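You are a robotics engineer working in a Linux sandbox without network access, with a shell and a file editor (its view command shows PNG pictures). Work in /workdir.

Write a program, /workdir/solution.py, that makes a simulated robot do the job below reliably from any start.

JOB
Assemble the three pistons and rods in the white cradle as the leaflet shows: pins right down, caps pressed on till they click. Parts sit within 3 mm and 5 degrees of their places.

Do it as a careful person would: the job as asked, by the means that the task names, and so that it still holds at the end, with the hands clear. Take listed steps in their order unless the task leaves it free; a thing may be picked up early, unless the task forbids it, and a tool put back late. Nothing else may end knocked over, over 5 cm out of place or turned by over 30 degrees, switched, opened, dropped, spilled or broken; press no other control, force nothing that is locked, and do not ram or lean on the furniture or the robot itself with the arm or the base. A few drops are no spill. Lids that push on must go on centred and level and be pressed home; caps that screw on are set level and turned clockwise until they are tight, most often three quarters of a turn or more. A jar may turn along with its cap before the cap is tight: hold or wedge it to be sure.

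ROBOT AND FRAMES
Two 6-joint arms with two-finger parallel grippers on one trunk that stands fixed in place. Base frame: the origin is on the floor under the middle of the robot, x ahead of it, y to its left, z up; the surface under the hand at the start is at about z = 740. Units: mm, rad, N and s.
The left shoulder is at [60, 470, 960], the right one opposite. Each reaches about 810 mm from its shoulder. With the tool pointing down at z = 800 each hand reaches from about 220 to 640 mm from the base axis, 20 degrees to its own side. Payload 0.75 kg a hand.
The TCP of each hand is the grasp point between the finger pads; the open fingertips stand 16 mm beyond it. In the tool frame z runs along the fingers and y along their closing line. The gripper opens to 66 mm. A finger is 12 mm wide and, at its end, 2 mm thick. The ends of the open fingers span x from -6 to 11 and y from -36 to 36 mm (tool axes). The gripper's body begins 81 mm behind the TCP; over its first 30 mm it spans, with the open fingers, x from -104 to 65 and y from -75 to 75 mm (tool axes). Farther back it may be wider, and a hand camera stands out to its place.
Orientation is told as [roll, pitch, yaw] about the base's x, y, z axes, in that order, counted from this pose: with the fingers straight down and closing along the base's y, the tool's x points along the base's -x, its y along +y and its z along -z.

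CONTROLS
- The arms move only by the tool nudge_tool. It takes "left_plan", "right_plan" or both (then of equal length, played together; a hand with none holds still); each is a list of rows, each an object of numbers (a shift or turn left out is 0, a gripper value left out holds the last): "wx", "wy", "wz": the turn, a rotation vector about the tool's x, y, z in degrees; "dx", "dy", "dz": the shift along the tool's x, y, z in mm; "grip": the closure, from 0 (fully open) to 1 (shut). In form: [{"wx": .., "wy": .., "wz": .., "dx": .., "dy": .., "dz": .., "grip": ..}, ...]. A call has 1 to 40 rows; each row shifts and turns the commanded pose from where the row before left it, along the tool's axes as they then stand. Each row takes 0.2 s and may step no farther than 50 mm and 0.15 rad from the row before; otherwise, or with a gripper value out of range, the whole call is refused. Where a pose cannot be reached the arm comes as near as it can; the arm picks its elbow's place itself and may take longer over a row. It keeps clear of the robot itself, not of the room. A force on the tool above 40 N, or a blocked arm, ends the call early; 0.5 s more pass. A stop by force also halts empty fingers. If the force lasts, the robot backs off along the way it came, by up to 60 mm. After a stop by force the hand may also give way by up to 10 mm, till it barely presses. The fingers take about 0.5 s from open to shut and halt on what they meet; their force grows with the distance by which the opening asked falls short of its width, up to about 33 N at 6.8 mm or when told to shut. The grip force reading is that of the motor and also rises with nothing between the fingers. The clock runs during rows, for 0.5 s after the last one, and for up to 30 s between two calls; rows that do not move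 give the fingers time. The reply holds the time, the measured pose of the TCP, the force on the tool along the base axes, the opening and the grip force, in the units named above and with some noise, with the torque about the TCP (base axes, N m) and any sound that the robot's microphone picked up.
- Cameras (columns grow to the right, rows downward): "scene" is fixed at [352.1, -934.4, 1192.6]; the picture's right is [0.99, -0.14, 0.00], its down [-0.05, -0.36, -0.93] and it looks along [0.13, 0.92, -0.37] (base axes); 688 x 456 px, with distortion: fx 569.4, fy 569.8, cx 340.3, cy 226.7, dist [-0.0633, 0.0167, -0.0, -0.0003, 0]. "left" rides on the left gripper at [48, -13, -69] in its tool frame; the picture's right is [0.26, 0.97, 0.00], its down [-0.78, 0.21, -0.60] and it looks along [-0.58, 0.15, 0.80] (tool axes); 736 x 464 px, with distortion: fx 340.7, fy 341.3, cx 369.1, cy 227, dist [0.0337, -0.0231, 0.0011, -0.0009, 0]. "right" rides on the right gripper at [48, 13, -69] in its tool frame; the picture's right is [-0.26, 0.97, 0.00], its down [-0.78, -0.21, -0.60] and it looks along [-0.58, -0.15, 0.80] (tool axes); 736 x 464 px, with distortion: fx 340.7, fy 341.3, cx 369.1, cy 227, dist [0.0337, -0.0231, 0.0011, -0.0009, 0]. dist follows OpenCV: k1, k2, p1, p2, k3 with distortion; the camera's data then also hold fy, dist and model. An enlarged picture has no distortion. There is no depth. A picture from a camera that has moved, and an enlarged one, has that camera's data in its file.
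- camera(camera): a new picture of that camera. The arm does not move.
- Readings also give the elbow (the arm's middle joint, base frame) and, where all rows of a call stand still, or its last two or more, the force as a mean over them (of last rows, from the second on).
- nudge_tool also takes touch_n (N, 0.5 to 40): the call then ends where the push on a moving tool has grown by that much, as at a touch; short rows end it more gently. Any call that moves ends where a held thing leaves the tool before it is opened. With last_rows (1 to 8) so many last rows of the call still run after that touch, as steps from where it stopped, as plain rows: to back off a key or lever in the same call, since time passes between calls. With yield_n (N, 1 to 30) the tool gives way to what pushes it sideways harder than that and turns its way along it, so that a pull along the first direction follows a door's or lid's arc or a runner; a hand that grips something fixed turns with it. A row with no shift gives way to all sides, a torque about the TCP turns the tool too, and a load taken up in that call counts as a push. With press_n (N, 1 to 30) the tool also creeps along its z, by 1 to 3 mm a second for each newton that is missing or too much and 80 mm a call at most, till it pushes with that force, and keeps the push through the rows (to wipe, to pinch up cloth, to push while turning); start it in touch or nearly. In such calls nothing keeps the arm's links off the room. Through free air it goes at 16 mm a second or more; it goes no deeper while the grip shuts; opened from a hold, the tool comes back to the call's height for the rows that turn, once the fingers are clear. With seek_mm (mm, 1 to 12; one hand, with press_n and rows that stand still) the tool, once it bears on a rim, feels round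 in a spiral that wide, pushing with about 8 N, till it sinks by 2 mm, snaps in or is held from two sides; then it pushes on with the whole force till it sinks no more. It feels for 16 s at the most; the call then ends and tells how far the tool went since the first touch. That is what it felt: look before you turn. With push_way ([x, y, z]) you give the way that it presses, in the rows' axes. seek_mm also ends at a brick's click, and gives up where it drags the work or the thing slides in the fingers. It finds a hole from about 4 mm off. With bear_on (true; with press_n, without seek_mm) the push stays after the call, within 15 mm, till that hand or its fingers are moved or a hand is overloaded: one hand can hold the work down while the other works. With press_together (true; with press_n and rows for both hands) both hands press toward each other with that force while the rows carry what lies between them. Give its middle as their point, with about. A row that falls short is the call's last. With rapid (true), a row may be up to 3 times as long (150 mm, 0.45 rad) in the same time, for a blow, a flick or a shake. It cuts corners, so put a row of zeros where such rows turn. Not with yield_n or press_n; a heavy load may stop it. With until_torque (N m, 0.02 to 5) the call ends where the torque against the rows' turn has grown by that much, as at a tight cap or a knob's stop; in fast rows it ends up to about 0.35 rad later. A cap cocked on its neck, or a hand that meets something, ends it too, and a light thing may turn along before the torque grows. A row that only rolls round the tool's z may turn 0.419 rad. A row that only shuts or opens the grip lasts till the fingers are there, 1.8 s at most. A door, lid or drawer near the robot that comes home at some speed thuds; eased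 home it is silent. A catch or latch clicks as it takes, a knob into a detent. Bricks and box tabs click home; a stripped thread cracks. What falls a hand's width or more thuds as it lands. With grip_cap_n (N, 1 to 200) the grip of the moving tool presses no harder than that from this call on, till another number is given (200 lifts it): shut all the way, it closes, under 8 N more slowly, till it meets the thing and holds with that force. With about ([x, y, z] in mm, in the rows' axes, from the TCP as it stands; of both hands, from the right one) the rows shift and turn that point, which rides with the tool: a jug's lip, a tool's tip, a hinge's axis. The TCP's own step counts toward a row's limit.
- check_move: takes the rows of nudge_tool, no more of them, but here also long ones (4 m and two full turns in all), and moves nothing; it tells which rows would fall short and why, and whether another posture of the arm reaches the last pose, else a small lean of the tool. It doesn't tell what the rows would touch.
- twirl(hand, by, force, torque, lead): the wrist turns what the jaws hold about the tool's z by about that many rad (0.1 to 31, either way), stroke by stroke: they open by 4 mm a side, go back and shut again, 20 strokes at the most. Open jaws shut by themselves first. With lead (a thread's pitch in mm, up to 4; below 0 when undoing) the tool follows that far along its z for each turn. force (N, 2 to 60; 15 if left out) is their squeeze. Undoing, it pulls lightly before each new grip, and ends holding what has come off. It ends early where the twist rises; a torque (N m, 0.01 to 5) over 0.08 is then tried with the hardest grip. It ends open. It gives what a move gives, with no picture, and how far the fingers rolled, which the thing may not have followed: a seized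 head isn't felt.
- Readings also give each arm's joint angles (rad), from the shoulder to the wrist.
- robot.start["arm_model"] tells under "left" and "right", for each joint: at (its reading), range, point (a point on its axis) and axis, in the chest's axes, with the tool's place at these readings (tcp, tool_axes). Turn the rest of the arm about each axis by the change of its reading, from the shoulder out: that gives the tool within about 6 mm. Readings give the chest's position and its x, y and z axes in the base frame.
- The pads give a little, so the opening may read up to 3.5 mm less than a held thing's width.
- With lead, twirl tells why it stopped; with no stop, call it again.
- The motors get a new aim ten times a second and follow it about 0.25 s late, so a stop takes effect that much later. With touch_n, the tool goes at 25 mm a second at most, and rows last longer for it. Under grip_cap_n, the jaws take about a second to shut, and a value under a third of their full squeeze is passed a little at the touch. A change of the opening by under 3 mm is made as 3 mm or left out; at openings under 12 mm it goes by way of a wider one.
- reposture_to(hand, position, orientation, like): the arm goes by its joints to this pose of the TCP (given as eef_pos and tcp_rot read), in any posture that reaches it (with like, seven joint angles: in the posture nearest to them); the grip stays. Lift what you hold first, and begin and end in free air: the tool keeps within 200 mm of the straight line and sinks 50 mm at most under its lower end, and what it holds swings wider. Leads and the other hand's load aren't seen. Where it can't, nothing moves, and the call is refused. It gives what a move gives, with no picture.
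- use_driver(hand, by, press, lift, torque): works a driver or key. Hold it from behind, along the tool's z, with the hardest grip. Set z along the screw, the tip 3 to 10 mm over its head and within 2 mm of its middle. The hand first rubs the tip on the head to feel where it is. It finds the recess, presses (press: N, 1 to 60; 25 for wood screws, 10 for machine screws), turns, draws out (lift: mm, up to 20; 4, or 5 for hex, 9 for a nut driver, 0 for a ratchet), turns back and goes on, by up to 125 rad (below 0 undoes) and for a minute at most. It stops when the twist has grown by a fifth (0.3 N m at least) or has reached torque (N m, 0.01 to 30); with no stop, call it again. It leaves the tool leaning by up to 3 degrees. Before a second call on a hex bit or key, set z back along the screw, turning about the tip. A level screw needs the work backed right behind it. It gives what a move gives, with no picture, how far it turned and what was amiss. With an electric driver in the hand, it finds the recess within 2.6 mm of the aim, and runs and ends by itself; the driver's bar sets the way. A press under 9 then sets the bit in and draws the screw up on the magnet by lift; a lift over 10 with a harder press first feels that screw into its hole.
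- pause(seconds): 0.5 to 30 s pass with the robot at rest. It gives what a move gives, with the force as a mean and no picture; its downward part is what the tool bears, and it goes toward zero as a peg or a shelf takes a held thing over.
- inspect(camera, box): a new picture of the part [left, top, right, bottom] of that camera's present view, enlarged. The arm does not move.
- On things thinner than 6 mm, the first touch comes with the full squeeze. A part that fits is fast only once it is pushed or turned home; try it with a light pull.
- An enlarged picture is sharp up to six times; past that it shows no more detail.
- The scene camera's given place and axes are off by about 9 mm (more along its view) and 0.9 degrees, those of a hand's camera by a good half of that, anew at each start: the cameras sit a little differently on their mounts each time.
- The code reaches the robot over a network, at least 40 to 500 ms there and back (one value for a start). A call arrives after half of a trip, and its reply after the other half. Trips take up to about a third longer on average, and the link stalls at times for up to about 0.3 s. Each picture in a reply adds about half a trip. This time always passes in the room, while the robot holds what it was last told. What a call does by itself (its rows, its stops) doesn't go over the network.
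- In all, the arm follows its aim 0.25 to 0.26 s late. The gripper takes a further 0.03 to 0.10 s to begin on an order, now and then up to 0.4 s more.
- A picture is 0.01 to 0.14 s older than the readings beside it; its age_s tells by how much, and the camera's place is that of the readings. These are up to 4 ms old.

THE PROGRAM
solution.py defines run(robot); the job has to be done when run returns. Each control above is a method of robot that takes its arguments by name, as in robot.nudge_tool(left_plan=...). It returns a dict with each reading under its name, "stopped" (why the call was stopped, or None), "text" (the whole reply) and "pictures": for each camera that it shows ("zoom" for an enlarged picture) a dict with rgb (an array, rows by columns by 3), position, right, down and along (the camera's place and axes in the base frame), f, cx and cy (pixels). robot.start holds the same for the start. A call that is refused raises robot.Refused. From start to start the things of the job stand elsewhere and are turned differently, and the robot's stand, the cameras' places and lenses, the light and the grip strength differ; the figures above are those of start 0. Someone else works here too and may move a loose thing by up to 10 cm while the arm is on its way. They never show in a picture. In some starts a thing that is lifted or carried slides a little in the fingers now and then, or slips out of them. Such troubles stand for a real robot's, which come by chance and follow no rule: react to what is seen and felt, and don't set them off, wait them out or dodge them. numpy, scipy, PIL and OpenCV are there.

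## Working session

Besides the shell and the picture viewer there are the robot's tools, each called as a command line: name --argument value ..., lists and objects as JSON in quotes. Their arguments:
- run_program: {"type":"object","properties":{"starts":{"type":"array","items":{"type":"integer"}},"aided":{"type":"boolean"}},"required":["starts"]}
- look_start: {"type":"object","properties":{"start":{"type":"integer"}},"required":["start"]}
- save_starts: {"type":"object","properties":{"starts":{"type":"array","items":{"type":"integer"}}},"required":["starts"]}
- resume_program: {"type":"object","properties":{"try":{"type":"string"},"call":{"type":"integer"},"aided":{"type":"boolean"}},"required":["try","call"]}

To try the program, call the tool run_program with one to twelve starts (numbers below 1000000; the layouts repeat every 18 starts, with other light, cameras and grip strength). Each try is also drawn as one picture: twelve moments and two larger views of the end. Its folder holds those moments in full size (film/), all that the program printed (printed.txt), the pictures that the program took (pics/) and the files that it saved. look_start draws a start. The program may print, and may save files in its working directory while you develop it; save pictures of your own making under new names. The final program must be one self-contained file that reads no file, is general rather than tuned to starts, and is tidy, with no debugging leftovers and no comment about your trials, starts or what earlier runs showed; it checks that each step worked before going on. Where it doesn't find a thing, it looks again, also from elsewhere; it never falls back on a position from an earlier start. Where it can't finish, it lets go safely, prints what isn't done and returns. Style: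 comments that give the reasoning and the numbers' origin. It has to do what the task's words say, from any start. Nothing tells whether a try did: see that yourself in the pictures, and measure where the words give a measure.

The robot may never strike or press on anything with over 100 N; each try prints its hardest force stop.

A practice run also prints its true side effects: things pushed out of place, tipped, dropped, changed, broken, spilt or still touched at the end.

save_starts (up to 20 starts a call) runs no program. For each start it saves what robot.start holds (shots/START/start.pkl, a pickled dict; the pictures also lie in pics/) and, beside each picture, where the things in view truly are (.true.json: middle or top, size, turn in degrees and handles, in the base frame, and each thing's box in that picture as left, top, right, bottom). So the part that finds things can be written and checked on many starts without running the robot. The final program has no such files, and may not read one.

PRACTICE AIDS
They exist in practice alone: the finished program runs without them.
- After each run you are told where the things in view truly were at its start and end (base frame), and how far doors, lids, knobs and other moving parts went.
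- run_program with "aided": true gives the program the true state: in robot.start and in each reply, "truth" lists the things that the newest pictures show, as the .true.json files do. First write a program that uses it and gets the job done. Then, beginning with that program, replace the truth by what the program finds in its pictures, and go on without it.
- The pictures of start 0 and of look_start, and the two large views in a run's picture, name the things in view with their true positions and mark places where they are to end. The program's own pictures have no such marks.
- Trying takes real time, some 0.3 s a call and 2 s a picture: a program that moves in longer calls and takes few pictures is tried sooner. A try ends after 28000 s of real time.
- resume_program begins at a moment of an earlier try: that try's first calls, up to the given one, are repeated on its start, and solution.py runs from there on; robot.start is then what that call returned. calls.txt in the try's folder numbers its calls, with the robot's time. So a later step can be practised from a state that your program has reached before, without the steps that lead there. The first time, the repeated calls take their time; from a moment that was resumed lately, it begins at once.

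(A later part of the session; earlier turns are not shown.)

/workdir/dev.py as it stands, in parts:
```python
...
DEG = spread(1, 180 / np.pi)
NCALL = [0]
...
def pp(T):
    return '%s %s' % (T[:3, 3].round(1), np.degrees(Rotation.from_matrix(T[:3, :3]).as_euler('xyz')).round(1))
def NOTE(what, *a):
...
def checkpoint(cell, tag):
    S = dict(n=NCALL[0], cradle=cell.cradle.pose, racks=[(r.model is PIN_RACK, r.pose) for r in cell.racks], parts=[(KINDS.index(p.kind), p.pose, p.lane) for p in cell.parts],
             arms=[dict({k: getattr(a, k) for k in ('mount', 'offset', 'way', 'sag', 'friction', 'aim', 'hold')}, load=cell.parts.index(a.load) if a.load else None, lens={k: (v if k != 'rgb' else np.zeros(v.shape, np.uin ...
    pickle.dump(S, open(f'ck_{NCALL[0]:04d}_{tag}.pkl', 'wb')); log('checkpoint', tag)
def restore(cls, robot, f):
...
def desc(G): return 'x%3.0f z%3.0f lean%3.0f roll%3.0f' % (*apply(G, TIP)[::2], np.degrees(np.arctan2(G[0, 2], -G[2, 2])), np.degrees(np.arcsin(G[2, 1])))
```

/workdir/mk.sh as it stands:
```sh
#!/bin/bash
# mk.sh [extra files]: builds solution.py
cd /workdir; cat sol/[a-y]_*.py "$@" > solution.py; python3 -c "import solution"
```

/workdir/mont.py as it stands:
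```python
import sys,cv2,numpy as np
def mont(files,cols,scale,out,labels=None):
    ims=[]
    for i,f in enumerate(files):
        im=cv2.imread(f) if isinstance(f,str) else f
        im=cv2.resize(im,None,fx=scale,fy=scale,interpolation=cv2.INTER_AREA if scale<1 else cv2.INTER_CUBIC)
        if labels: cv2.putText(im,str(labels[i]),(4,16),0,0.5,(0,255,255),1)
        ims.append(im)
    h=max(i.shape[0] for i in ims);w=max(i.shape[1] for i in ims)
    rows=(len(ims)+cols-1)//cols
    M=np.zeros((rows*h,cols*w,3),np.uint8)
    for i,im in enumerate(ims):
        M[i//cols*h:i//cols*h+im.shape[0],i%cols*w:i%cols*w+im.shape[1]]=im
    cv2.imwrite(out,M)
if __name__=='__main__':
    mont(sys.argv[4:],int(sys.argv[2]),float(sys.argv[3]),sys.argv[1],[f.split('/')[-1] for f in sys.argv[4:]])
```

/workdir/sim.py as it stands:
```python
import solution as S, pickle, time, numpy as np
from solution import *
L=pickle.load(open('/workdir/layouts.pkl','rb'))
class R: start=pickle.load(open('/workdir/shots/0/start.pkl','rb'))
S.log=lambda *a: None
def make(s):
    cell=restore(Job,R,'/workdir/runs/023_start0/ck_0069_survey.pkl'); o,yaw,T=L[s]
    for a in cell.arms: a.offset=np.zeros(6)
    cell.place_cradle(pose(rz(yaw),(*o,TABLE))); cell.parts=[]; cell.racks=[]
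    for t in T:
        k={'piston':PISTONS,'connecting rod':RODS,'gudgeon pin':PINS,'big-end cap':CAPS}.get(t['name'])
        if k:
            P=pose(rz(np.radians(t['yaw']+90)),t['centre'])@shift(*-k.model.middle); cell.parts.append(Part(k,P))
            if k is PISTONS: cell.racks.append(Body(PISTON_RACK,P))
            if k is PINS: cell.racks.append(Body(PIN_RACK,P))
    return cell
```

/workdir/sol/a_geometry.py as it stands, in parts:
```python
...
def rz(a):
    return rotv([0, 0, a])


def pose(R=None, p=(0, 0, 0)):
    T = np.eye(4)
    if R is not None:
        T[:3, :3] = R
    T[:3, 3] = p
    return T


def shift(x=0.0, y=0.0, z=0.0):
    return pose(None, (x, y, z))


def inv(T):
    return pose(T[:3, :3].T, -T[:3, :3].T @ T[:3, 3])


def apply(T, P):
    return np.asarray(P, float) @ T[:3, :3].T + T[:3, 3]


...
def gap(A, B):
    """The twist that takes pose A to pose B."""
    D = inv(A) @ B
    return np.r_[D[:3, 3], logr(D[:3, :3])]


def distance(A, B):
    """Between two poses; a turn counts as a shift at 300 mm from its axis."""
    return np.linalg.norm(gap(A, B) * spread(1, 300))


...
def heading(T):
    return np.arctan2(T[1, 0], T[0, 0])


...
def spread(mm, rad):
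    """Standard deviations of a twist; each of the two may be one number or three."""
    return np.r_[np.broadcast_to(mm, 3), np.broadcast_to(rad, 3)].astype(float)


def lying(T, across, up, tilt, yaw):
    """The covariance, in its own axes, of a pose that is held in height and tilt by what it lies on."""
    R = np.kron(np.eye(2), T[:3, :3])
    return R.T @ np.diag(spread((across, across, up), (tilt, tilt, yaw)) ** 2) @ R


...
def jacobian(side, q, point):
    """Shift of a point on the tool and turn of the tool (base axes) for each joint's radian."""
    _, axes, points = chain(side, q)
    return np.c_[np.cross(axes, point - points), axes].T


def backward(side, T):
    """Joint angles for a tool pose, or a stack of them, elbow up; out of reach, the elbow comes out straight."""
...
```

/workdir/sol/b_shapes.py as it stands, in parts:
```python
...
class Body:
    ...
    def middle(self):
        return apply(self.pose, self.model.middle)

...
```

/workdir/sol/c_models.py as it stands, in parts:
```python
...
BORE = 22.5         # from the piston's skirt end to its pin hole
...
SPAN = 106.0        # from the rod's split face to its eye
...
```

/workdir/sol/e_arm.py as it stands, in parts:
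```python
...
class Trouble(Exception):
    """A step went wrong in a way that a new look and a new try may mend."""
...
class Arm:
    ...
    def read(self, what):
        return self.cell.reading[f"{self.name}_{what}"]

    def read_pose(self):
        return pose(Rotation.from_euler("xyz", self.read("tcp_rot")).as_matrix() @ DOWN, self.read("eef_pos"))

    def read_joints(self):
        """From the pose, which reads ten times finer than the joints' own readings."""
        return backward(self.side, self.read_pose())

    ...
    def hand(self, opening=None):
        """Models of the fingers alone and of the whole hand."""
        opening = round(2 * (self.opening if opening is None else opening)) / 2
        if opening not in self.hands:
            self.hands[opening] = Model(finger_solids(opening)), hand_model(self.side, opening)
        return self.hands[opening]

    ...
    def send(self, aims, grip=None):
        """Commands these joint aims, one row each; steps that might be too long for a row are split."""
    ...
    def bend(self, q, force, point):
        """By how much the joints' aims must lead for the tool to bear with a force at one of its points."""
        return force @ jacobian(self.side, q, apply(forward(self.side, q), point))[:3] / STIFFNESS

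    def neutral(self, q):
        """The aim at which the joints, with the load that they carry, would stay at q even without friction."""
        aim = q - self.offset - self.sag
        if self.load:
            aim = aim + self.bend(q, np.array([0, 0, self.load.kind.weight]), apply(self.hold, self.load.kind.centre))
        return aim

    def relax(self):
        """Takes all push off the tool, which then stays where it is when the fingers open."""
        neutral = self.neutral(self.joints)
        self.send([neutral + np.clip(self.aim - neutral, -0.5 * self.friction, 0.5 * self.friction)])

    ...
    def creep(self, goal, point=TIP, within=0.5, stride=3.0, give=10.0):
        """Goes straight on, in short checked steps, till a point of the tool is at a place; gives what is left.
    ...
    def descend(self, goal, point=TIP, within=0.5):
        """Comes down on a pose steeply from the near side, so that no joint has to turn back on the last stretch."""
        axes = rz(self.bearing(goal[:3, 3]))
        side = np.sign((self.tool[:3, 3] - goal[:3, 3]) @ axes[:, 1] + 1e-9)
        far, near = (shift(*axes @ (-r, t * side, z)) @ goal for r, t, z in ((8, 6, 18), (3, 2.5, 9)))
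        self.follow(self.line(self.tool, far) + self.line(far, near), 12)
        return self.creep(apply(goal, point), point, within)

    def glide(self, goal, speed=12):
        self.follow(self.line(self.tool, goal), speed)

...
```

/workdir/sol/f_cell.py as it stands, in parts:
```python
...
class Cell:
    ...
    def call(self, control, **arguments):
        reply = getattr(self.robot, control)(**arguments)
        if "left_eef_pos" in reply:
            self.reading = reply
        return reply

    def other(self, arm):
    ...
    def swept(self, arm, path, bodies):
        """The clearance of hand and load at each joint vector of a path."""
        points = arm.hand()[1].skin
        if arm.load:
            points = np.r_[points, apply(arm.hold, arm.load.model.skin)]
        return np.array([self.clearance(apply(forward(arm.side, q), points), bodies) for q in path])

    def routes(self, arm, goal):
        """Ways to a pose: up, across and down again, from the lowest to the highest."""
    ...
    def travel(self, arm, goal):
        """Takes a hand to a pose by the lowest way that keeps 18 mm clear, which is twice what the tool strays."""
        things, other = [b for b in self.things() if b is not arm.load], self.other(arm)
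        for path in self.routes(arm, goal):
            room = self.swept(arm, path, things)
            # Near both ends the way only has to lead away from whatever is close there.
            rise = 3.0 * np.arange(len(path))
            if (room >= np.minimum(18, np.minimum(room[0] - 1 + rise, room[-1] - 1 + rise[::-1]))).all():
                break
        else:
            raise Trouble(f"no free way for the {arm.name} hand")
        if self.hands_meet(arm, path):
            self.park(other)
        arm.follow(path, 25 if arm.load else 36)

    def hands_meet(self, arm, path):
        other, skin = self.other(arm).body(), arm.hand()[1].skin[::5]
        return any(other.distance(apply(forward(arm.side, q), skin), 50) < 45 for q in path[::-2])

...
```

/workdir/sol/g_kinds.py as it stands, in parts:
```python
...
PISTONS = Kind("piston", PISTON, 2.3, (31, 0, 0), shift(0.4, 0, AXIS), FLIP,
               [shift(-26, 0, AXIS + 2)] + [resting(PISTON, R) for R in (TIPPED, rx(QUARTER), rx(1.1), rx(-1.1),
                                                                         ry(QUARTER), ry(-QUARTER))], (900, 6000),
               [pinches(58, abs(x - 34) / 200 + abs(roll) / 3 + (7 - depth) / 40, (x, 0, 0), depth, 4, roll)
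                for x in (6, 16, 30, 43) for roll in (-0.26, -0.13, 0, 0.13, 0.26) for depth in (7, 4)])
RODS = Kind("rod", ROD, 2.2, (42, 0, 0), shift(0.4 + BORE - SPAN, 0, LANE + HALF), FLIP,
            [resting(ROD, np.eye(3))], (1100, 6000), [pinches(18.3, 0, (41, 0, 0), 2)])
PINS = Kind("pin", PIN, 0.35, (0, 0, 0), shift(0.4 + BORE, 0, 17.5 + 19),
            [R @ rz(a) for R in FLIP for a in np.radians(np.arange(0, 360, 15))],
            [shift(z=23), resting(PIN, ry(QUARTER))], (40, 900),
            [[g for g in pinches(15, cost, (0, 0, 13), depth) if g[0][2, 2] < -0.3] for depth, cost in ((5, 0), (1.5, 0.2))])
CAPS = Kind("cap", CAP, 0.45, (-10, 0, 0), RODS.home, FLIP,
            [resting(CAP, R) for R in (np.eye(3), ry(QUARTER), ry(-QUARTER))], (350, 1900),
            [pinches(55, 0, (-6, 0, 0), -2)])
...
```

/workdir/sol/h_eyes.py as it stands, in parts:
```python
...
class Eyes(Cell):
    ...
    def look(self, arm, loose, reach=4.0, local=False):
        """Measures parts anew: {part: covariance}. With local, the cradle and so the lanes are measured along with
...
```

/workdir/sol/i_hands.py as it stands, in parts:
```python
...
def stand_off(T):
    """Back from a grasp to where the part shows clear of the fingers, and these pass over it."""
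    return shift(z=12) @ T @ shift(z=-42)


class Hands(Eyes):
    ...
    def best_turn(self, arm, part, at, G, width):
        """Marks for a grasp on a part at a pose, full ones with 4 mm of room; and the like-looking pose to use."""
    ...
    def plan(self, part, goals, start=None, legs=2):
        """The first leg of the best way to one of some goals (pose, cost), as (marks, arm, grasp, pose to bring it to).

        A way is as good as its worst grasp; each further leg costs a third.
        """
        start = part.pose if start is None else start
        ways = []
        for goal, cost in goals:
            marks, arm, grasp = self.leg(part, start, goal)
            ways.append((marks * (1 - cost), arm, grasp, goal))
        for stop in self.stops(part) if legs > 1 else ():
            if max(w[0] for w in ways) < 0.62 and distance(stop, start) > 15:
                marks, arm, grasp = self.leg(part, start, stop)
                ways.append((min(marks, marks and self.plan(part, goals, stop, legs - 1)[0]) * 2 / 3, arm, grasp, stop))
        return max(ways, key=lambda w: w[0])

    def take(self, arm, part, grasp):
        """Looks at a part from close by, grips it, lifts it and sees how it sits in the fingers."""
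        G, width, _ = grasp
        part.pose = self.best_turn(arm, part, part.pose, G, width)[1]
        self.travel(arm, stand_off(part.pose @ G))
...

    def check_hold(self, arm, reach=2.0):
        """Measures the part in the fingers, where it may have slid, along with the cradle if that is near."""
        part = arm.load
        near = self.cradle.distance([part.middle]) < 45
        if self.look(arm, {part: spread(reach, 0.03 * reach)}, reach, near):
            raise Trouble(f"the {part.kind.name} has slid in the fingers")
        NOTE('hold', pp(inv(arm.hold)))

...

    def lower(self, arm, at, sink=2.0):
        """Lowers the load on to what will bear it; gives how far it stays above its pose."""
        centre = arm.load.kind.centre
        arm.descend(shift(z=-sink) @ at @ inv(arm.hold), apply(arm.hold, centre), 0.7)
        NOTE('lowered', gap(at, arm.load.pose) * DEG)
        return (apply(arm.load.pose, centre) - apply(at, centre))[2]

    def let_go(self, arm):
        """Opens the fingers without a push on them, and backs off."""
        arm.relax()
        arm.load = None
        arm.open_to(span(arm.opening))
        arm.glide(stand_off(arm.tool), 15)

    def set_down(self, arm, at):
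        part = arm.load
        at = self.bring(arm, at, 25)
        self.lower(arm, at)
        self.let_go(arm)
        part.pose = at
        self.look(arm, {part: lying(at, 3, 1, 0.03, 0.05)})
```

View /workdir/runs/024_start0/film.png

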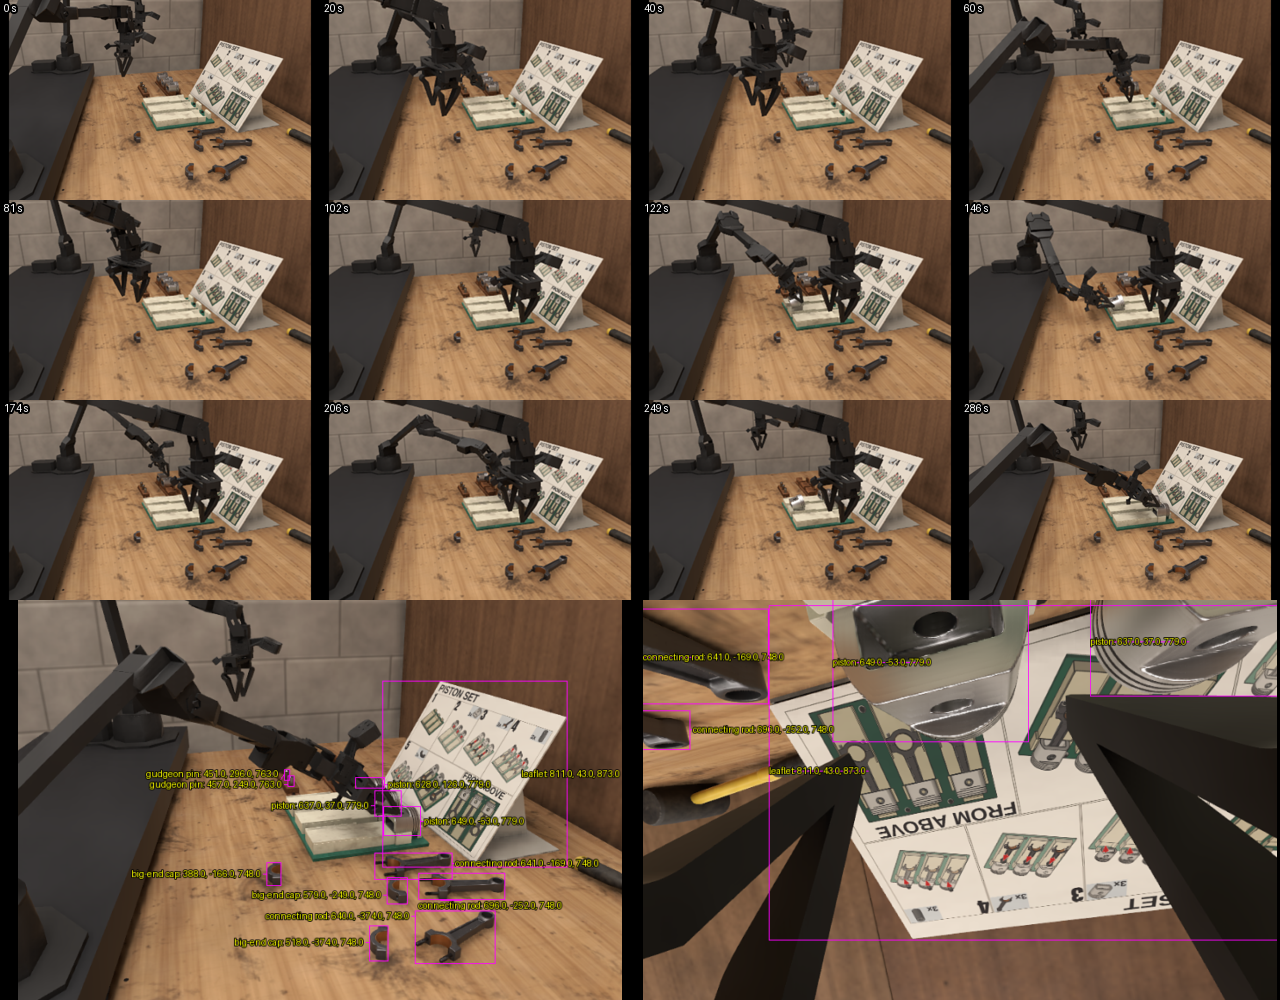

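```bash
cd /workdir
python3 - <<'E'
p='sol/e_arm.py'; s=open(p).read()
s=s.replace('''    def glide(self''','''    def press(self, way, point, most):
        """Pushes along a way, harder by 2.5 N at each step, till there is a click or the force is reached.

        The waist is ten times softer at the fingers than the other joints, so merely aiming beyond the work would
        push askew: each joint's aim leads by what its own share of the force takes.
        """
        start, self.cell.heard = self.tool, ""
        for force in np.arange(2.5, most + 1, 2.5):
            gone = (apply(self.tool, point) - apply(start, point)) @ way
            q = backward(self.side, shift(*way * gone) @ start)
            lead = self.bend(q, force * way, point)
            self.send([self.neutral(q) + lead + np.clip(lead / 0.005, -1, 1) * self.friction])
            NOTE('press', force, 'gone', apply(self.tool, point) - apply(start, point), 'F', self.read('ft_force'), self.read('torque'), 'dq', (self.aim - self.read_joints()) * 1000, 'tau', np.r_[self.read('ft_force'), 1000 * np.array(self.read('torque'))] @ jacobian(self.side, self.read_joints(), self.read_pose()[:3, 3]) / 1000, self.cell.heard)
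            if "click" in self.cell.heard:
                break
        self.relax()

    def glide(self''')
open(p,'w').write(s)
p='sol/f_cell.py'; s=open(p).read()
s=s.replace('''            self.reading = reply
''','''            self.reading = reply
            self.heard += reply["text"] * ("click" in reply["text"])
''')
open(p,'w').write(s)
p='sol/i_hands.py'; s=open(p).read()
a=s.index('    def check_hold('); b=s.index('    def lower(')
s=s[:a]+'''    def check_hold(self, arm, reach=2.0, beside=()):
        """Measures the part in the fingers, where it may have slid, along with the cradle and parts beside it."""
        part = arm.load
        loose = {part: spread(reach, 0.03 * reach), **{p: lying(p.pose, 1.2, 1, 0.005, 0.01) for p in beside}}
        if part in self.look(arm, loose, reach, self.cradle.distance([part.middle]) < 45):
            raise Trouble(f"the {part.kind.name} has slid in the fingers")
        NOTE('hold', pp(inv(arm.hold)))

    def bring(self, arm, site, above, beside=()):
        """Carries the load to a height above a site, and looks. A site is a function that gives a pose, as a look
        may mend what it rests on. Gives such a function again, for the like-looking pose that suits the hand."""
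        turn = inv(site()) @ self.best_turn(arm, arm.load, site(), inv(arm.hold), arm.opening)[1]
        self.travel(arm, shift(z=above) @ site() @ turn @ inv(arm.hold))
        self.check_hold(arm, beside=beside)
        return lambda: site() @ turn

'''+s[b:]
s=s.replace("        at = self.bring(arm, at, 25)\n","        at = self.bring(arm, lambda: at, 25)()\n")
open(p,'w').write(s)
E
cat > sol/j_job.py <<'E'
# ------------------------------------------------------------------------------------------------ the job

class Job(Hands):
    def member(self, kind, lane):
        return next(p for p in self.parts if p.kind is kind and p.lane == lane)

    def home(self, kind, lane):
        """Where a part is to end. Each goes by the one before it, since these have some play in the cradle."""
        T = self.lane(lane) @ kind.home
        if kind is CAPS:
            rod = self.member(RODS, lane).pose
            return pose(rz(heading(rod)), (*rod[:2, 3], T[2, 3]))
        if kind is not PISTONS:
            bore = apply(self.member(PISTONS, lane).pose, (BORE, 0, 0))
            T = shift(*(bore - apply(T, (SPAN * (kind is RODS), 0, 0)))[:2]) @ T
        return T

    def seat_piston(self, arm, lane, drop):
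        """The piston has 0.9 mm of room between the lane's end and the stop, so it goes down along the stop."""
        piston = arm.load
        at = self.bring(arm, lambda: self.home(PISTONS, lane), 34)()
        against, centre = at @ shift(1.5), apply(arm.hold, PISTONS.centre)
        # 12.5 mm over the seat the skirt is still above the lane, and the crown is already before the stop.
        arm.descend(shift(z=12.5) @ against @ inv(arm.hold), centre, 0.7)
        NOTE('over', gap(at, piston.pose) * DEG)
        arm.creep(apply(shift(z=drop - 1.5) @ against, PISTONS.centre), centre, 0.7)
        NOTE('down', gap(at, piston.pose) * DEG)
        self.let_go(arm)
        piston.pose = at
        self.look(arm, {piston: spread(2, 0.05)}, 3.0, True)

    def slide_rod(self, arm, lane, _):
        rod, piston = arm.load, self.member(PISTONS, lane)
        home = self.bring(arm, lambda: self.home(RODS, lane) @ shift(-42), 22, [piston])
        self.lower(arm, home(), 0)
        for _ in range(2):
            self.check_hold(arm, beside=[piston])
            NOTE('rod', gap(home() @ shift(42 + SPAN), rod.pose @ shift(SPAN)) * DEG)
            arm.creep(apply(home(), (42 + SPAN, 0, 0)), apply(arm.hold, (SPAN, 0, 0)), 0.4, give=25)
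            NOTE('rod', gap(home() @ shift(42 + SPAN), rod.pose @ shift(SPAN)) * DEG)
        self.let_go(arm)
        self.look(arm, {p: lying(p.pose, 1.5, 1, 0.01, 0.02) for p in (rod, piston)}, 2.0, True)

    def insert_pin(self, arm, lane, _):
        pin, piston = arm.load, self.member(PISTONS, lane)
        home = self.bring(arm, lambda: self.home(PINS, lane), 38 + 16, [piston])
        foot = np.array([0, 0, -19 * np.sign(home()[2, 2])])
        arm.descend(shift(z=39 + 3) @ home() @ inv(arm.hold), apply(arm.hold, foot), 0.4)
        self.check_hold(arm, beside=[piston])
        NOTE('pin', apply(pin.pose, foot) - apply(home(), foot), pp(pin.pose))
        arm.creep(apply(shift(z=16) @ home(), foot), apply(arm.hold, foot), 0.4)
        NOTE('pin', apply(pin.pose, foot) - apply(home(), foot), pp(pin.pose))
        self.let_go(arm)
        self.look(arm, {pin: lying(pin.pose, 1, 10, 0.02, 0.01), piston: lying(piston.pose, 1.5, 1, 0.01, 0.02)}, 3.0, True)

    def press_cap(self, arm, lane, _):
        cap, rod = arm.load, self.member(RODS, lane)
        home = self.bring(arm, lambda: self.home(CAPS, lane) @ shift(-27), 22, [rod])
        self.lower(arm, home(), 0.5)
        self.check_hold(arm, beside=[rod])
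        NOTE('cap', gap(home() @ shift(27), cap.pose) * DEG)
        arm.creep(apply(home(), (27, 0, 0)), arm.hold[:3, 3], 0.4, give=25)
        NOTE('cap', gap(home() @ shift(27), cap.pose) * DEG)
        arm.press(home()[:3, 0], arm.hold[:3, 3], 30)
        NOTE('cap', gap(home() @ shift(27), cap.pose) * DEG)
        self.let_go(arm)
        self.look(arm, {p: lying(p.pose, 1.5, 1, 0.01, 0.02) for p in (rod, cap)}, 2.0, True)

    def goals(self, kind, lane):
        """Poses in which the fingers may leave a part in its lane, and what speaks against each."""
        home = self.home(kind, lane)
        if kind is PISTONS:
            return [(shift(z=drop) @ home, drop / 40) for drop in (0, 4, 8)]
        return [(shift(z=16 * (kind is PINS)) @ home, 0)]

    def install(self, kind, lane):
        part = min((p for p in self.parts if p.kind is kind and p.lane is None), key=lambda p: abs(p.middle[1]))
        skill = {PISTONS: self.seat_piston, RODS: self.slide_rod, PINS: self.insert_pin, CAPS: self.press_cap}[kind]
        for _ in range(3):
            goals = self.goals(kind, lane)
            marks, arm, grasp, goal = self.plan(part, goals)
            NOTE('plan', kind.name, lane, round(marks, 2), arm.name, desc(grasp[0]), pp(inv(self.cradle.pose) @ goal))
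            self.take(arm, part, grasp)
            checkpoint(self, 'taken')
            if any(goal is g for g, _ in goals):
                skill(arm, lane, goal[2, 3] - self.home(kind, lane)[2, 3])
                part.lane = lane
                NOTE('placed', (inv(self.home(kind, lane)) @ part.pose)[:3, 3], pp(part.pose))
                return
            self.set_down(arm, goal)
            checkpoint(self, 'stop')


E
cat > exp.py <<'E'
def run(robot):
    t0=time.time(); cell=restore(Job,robot,'/workdir/runs/024_start0/ck_0219_piston-1.pkl')
    for lane in (1,-1,0):
        cell.install(RODS,lane); checkpoint(cell,f'rod{lane}'); print(NCALL,time.time()-t0)
E
./mk.sh dev.py exp.py; cat > t22.py <<'E'
from sim import *
for s in range(18):
    cell=make(s); line='%2d'%s
    for kind,lanes in ((PISTONS,(0,1,-1)),(RODS,(1,-1,0)),(PINS,(1,-1,0)),(CAPS,(1,-1,0))):
      ps=sorted([p for p in cell.parts if p.kind is kind],key=lambda p:abs(p.middle[1])); line+=' |'
      for part,lane in zip(ps,lanes):
        if kind is PISTONS: part.pose=cell.home(kind,lane); part.lane=lane; continue
        line+=' '
        for _ in range(2):
            goals=cell.goals(kind,lane); m,arm,g,goal=cell.plan(part,goals); line+='%s%02d/%s,'%(arm.name[0].upper() if arm else '?',m*100,desc(g[0]).split('lean')[1][:3].strip() if g else '')
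            part.pose=goal
            if any(goal is q for q,_ in goals): break
        part.pose=cell.home(kind,lane); part.lane=lane
    print(line)
E
python3 t22.py; tail -2 runs/024_start0/calls.txt
```

```text
 0 | | R67/150,L106/150, R105/155, R59/150,L89/135, | L86/-40, L56/-50,R84/55, L84/55, | R70/160,L107/155, R106/20, R91/140,
 1 | | R70/20,L106/150, R106/15, R69/15,R105/150, | L84/60, L57/-35,R86/60, L55/-35,R83/50, | R68/170,L102/150, R108/10, R69/5,R108/30,
 2 | | R70/10,L106/150, R107/20, R100/30, | L84/60, L57/-35,R86/60, L55/-35,R83/50, | R67/5,L101/145, R105/0, R97/15,
 3 | | R71/15,L108/150, R107/20, R78/30, | L86/-50, L57/-45,R86/60, L55/-45,R83/50, | R70/170,L105/150, R106/5, R96/20,
 4 | | R70/25,L106/150, R105/20, R63/25,R95/140, | L85/60, L56/-45,R85/-40, L55/-45,R83/55, | R67/165,L101/145, R105/10, R97/160,
 5 | | R71/10,L107/150, R106/20, R85/30, | L85/60, L57/-50,R86/60, L55/-50,R83/50, | R70/15,L105/150, R105/0, R91/20,
 6 | | R67/30,L104/150, R106/25, R55/30,R83/130, | L86/-45, L56/-50,R85/-45, L83/60, | R69/15,L107/150, R106/15, R63/30,
 7 | | R69/25,L104/150, R105/20, R76/45, | L86/-45, L57/-50,R85/-40, L75/65, | R70/170,L107/150, R106/10, R74/150,
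 8 | | R69/25,L106/150, R106/20, R67/20,R101/145, | L84/60, L57/-35,R85/60, L55/-35,R83/50, | R67/10,L101/145, R106/10, R65/5,R107/150,
 9 | | R69/25,L105/150, R106/25, R59/25,R89/135, | L86/-40, L56/-50,R85/45, L84/55, | R71/30,L107/150, R107/15, R103/145,
10 | | R69/155,L104/150, R106/25, R78/50, | L86/-45, L56/-50,R85/-45, L83/60, | R70/165,L107/150, R105/10, R62/25,
11 | | R70/25,L105/150, R106/15, R69/20,R104/150, | L83/50, L57/40,R86/60, L55/40,R83/50, | R67/10,L101/145, R105/0, R86/165,
12 | | R67/30,L105/150, R106/155, R45/50, | L86/45, L56/-50,R85/50, L84/60, | R70/20,L107/30, R105/15, R70/0,L105/150,
13 | | R71/15,L107/150, R107/20, R67/20,R100/145, | L85/60, L57/-50,R85/-40, L55/-50,R83/55, | L105/150, R106/10, R104/160,
14 | | R71/20,L107/150, R106/25, R67/25,R100/145, | L85/-50, L57/-45,R85/-40, L55/-45,R83/-50, | R70/170,L105/150, R105/10, R91/20,
15 | | R63/25,L95/140, R106/15, R66/30, | L86/-50, L57/-50,R86/60, L55/-50,R83/50, | R70/10,L106/150, R107/10, R81/165,
16 | | R71/25,L106/150, R105/15, R67/20,R100/145, | L85/60, L57/-50,R85/40, L56/-50,R84/50, | L107/30, R107/10, R77/20,
17 | | R71/20,L106/150, R106/15, R100/30, | L85/60, L57/-50,R86/60, L56/-50,R84/60, | R70/5,L105/150, R107/5, R69/5,R108/30,
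218 285.8 s inspect
219 286.0 s inspect
```

```bash
cd /workdir && sed -i 's/shift(z=16 \* (kind is PINS))/shift(z=19 * (kind is PINS))/; s/apply(shift(z=16) @ home(), foot)/apply(shift(z=19) @ home(), foot)/' sol/j_job.py && ./mk.sh dev.py exp.py
```

```text
(no output)
```

resume_program --try "024_start0" --call 219

```text
start 0: the program crashed; ended at 346 s after 44 calls; force stops 0; side effects: pr rod is still touched; picture: runs/025_start0/film.png
truly, at the start (base frame, mm): piston middle [571.0, 422.0, 779.0], turned -83.0 degrees; connecting rod middle [641.0, -169.0, 748.0], turned -83.0 degrees; gudgeon pin middle [445.0, 344.0, 763.0], turned -83.0 degrees; piston middle [582.0, 332.0, 779.0], turned -83.0 degrees; connecting rod middle [696.0, -252.0, 748.0], turned -97.0 degrees; gudgeon pin middle [451.0, 296.0, 763.0], turned -83.0 degrees; piston middle [593.0, 243.0, 779.0], turned -83.0 degrees; connecting rod middle [640.0, -374.0, 748.0], turned -62.0 degrees; gudgeon pin middle [457.0, 249.0, 763.0], turned -83.0 degrees; big-end cap middle [388.0, -166.0, 748.0], turned -94.0 degrees; big-end cap middle [579.0, -249.0, 748.0], turned -90.0 degrees; big-end cap middle [518.0, -374.0, 748.0], turned -107.0 degrees
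truly, at the end (base frame, mm): piston middle [649.0, -53.0, 779.0], turned -83.0 degrees; connecting rod middle [528.0, 26.0, 813.0], turned -82.0 degrees; gudgeon pin middle [445.0, 344.0, 763.0], turned -83.0 degrees; piston middle [628.0, 126.0, 779.0], turned -83.0 degrees; connecting rod middle [696.0, -252.0, 748.0], turned -97.0 degrees; gudgeon pin middle [451.0, 296.0, 763.0], turned -83.0 degrees; piston middle [637.0, 37.0, 779.0], turned -84.0 degrees; connecting rod middle [640.0, -374.0, 748.0], turned -62.0 degrees; gudgeon pin middle [457.0, 249.0, 763.0], turned -83.0 degrees; big-end cap middle [388.0, -166.0, 748.0], turned -94.0 degrees; big-end cap middle [579.0, -249.0, 748.0], turned -90.0 degrees; big-end cap middle [518.0, -374.0, 748.0], turned -107.0 degrees; leaflet middle [811.0, 43.0, 873.0], turned -81.0 degrees
Traceback (most recent call last):
  File "solution.py", line 1509, in run
    cell.install(RODS,lane); checkpoint(cell,f'rod{lane}'); print(NCALL,time.time()-t0)
    ~~~~~~~~~~~~^^^^^^^^^^^
  File "solution.py", line 1432, in install
    skill(arm, lane, goal[2, 3] - self.home(kind, lane)[2, 3])
    ~~~~~^^^^^^^^^^^^^^^^^^^^^^^^^^^^^^^^^^^^^^^^^^^^^^^^^^^^^
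  File "solution.py", line 1380, in slide_rod
    home = self.bring(arm, lambda: self.home(RODS, lane) @ shift(-42), 22, [piston])
  File "solution.py", line 1320, in bring
    self.travel(arm, shift(z=above) @ site() @ turn @ inv(arm.hold))
    ~~~~~~~~~~~^^^^^^^^^^^^^^^^^^^^^^^^^^^^^^^^^^^^^^^^^^^^^^^^^^^^^
  File "solution.py", line 922, in travel
    raise Trouble(f"no free way for the {arm.name} hand")
<run_path>.Trouble: no free way for the left hand
```

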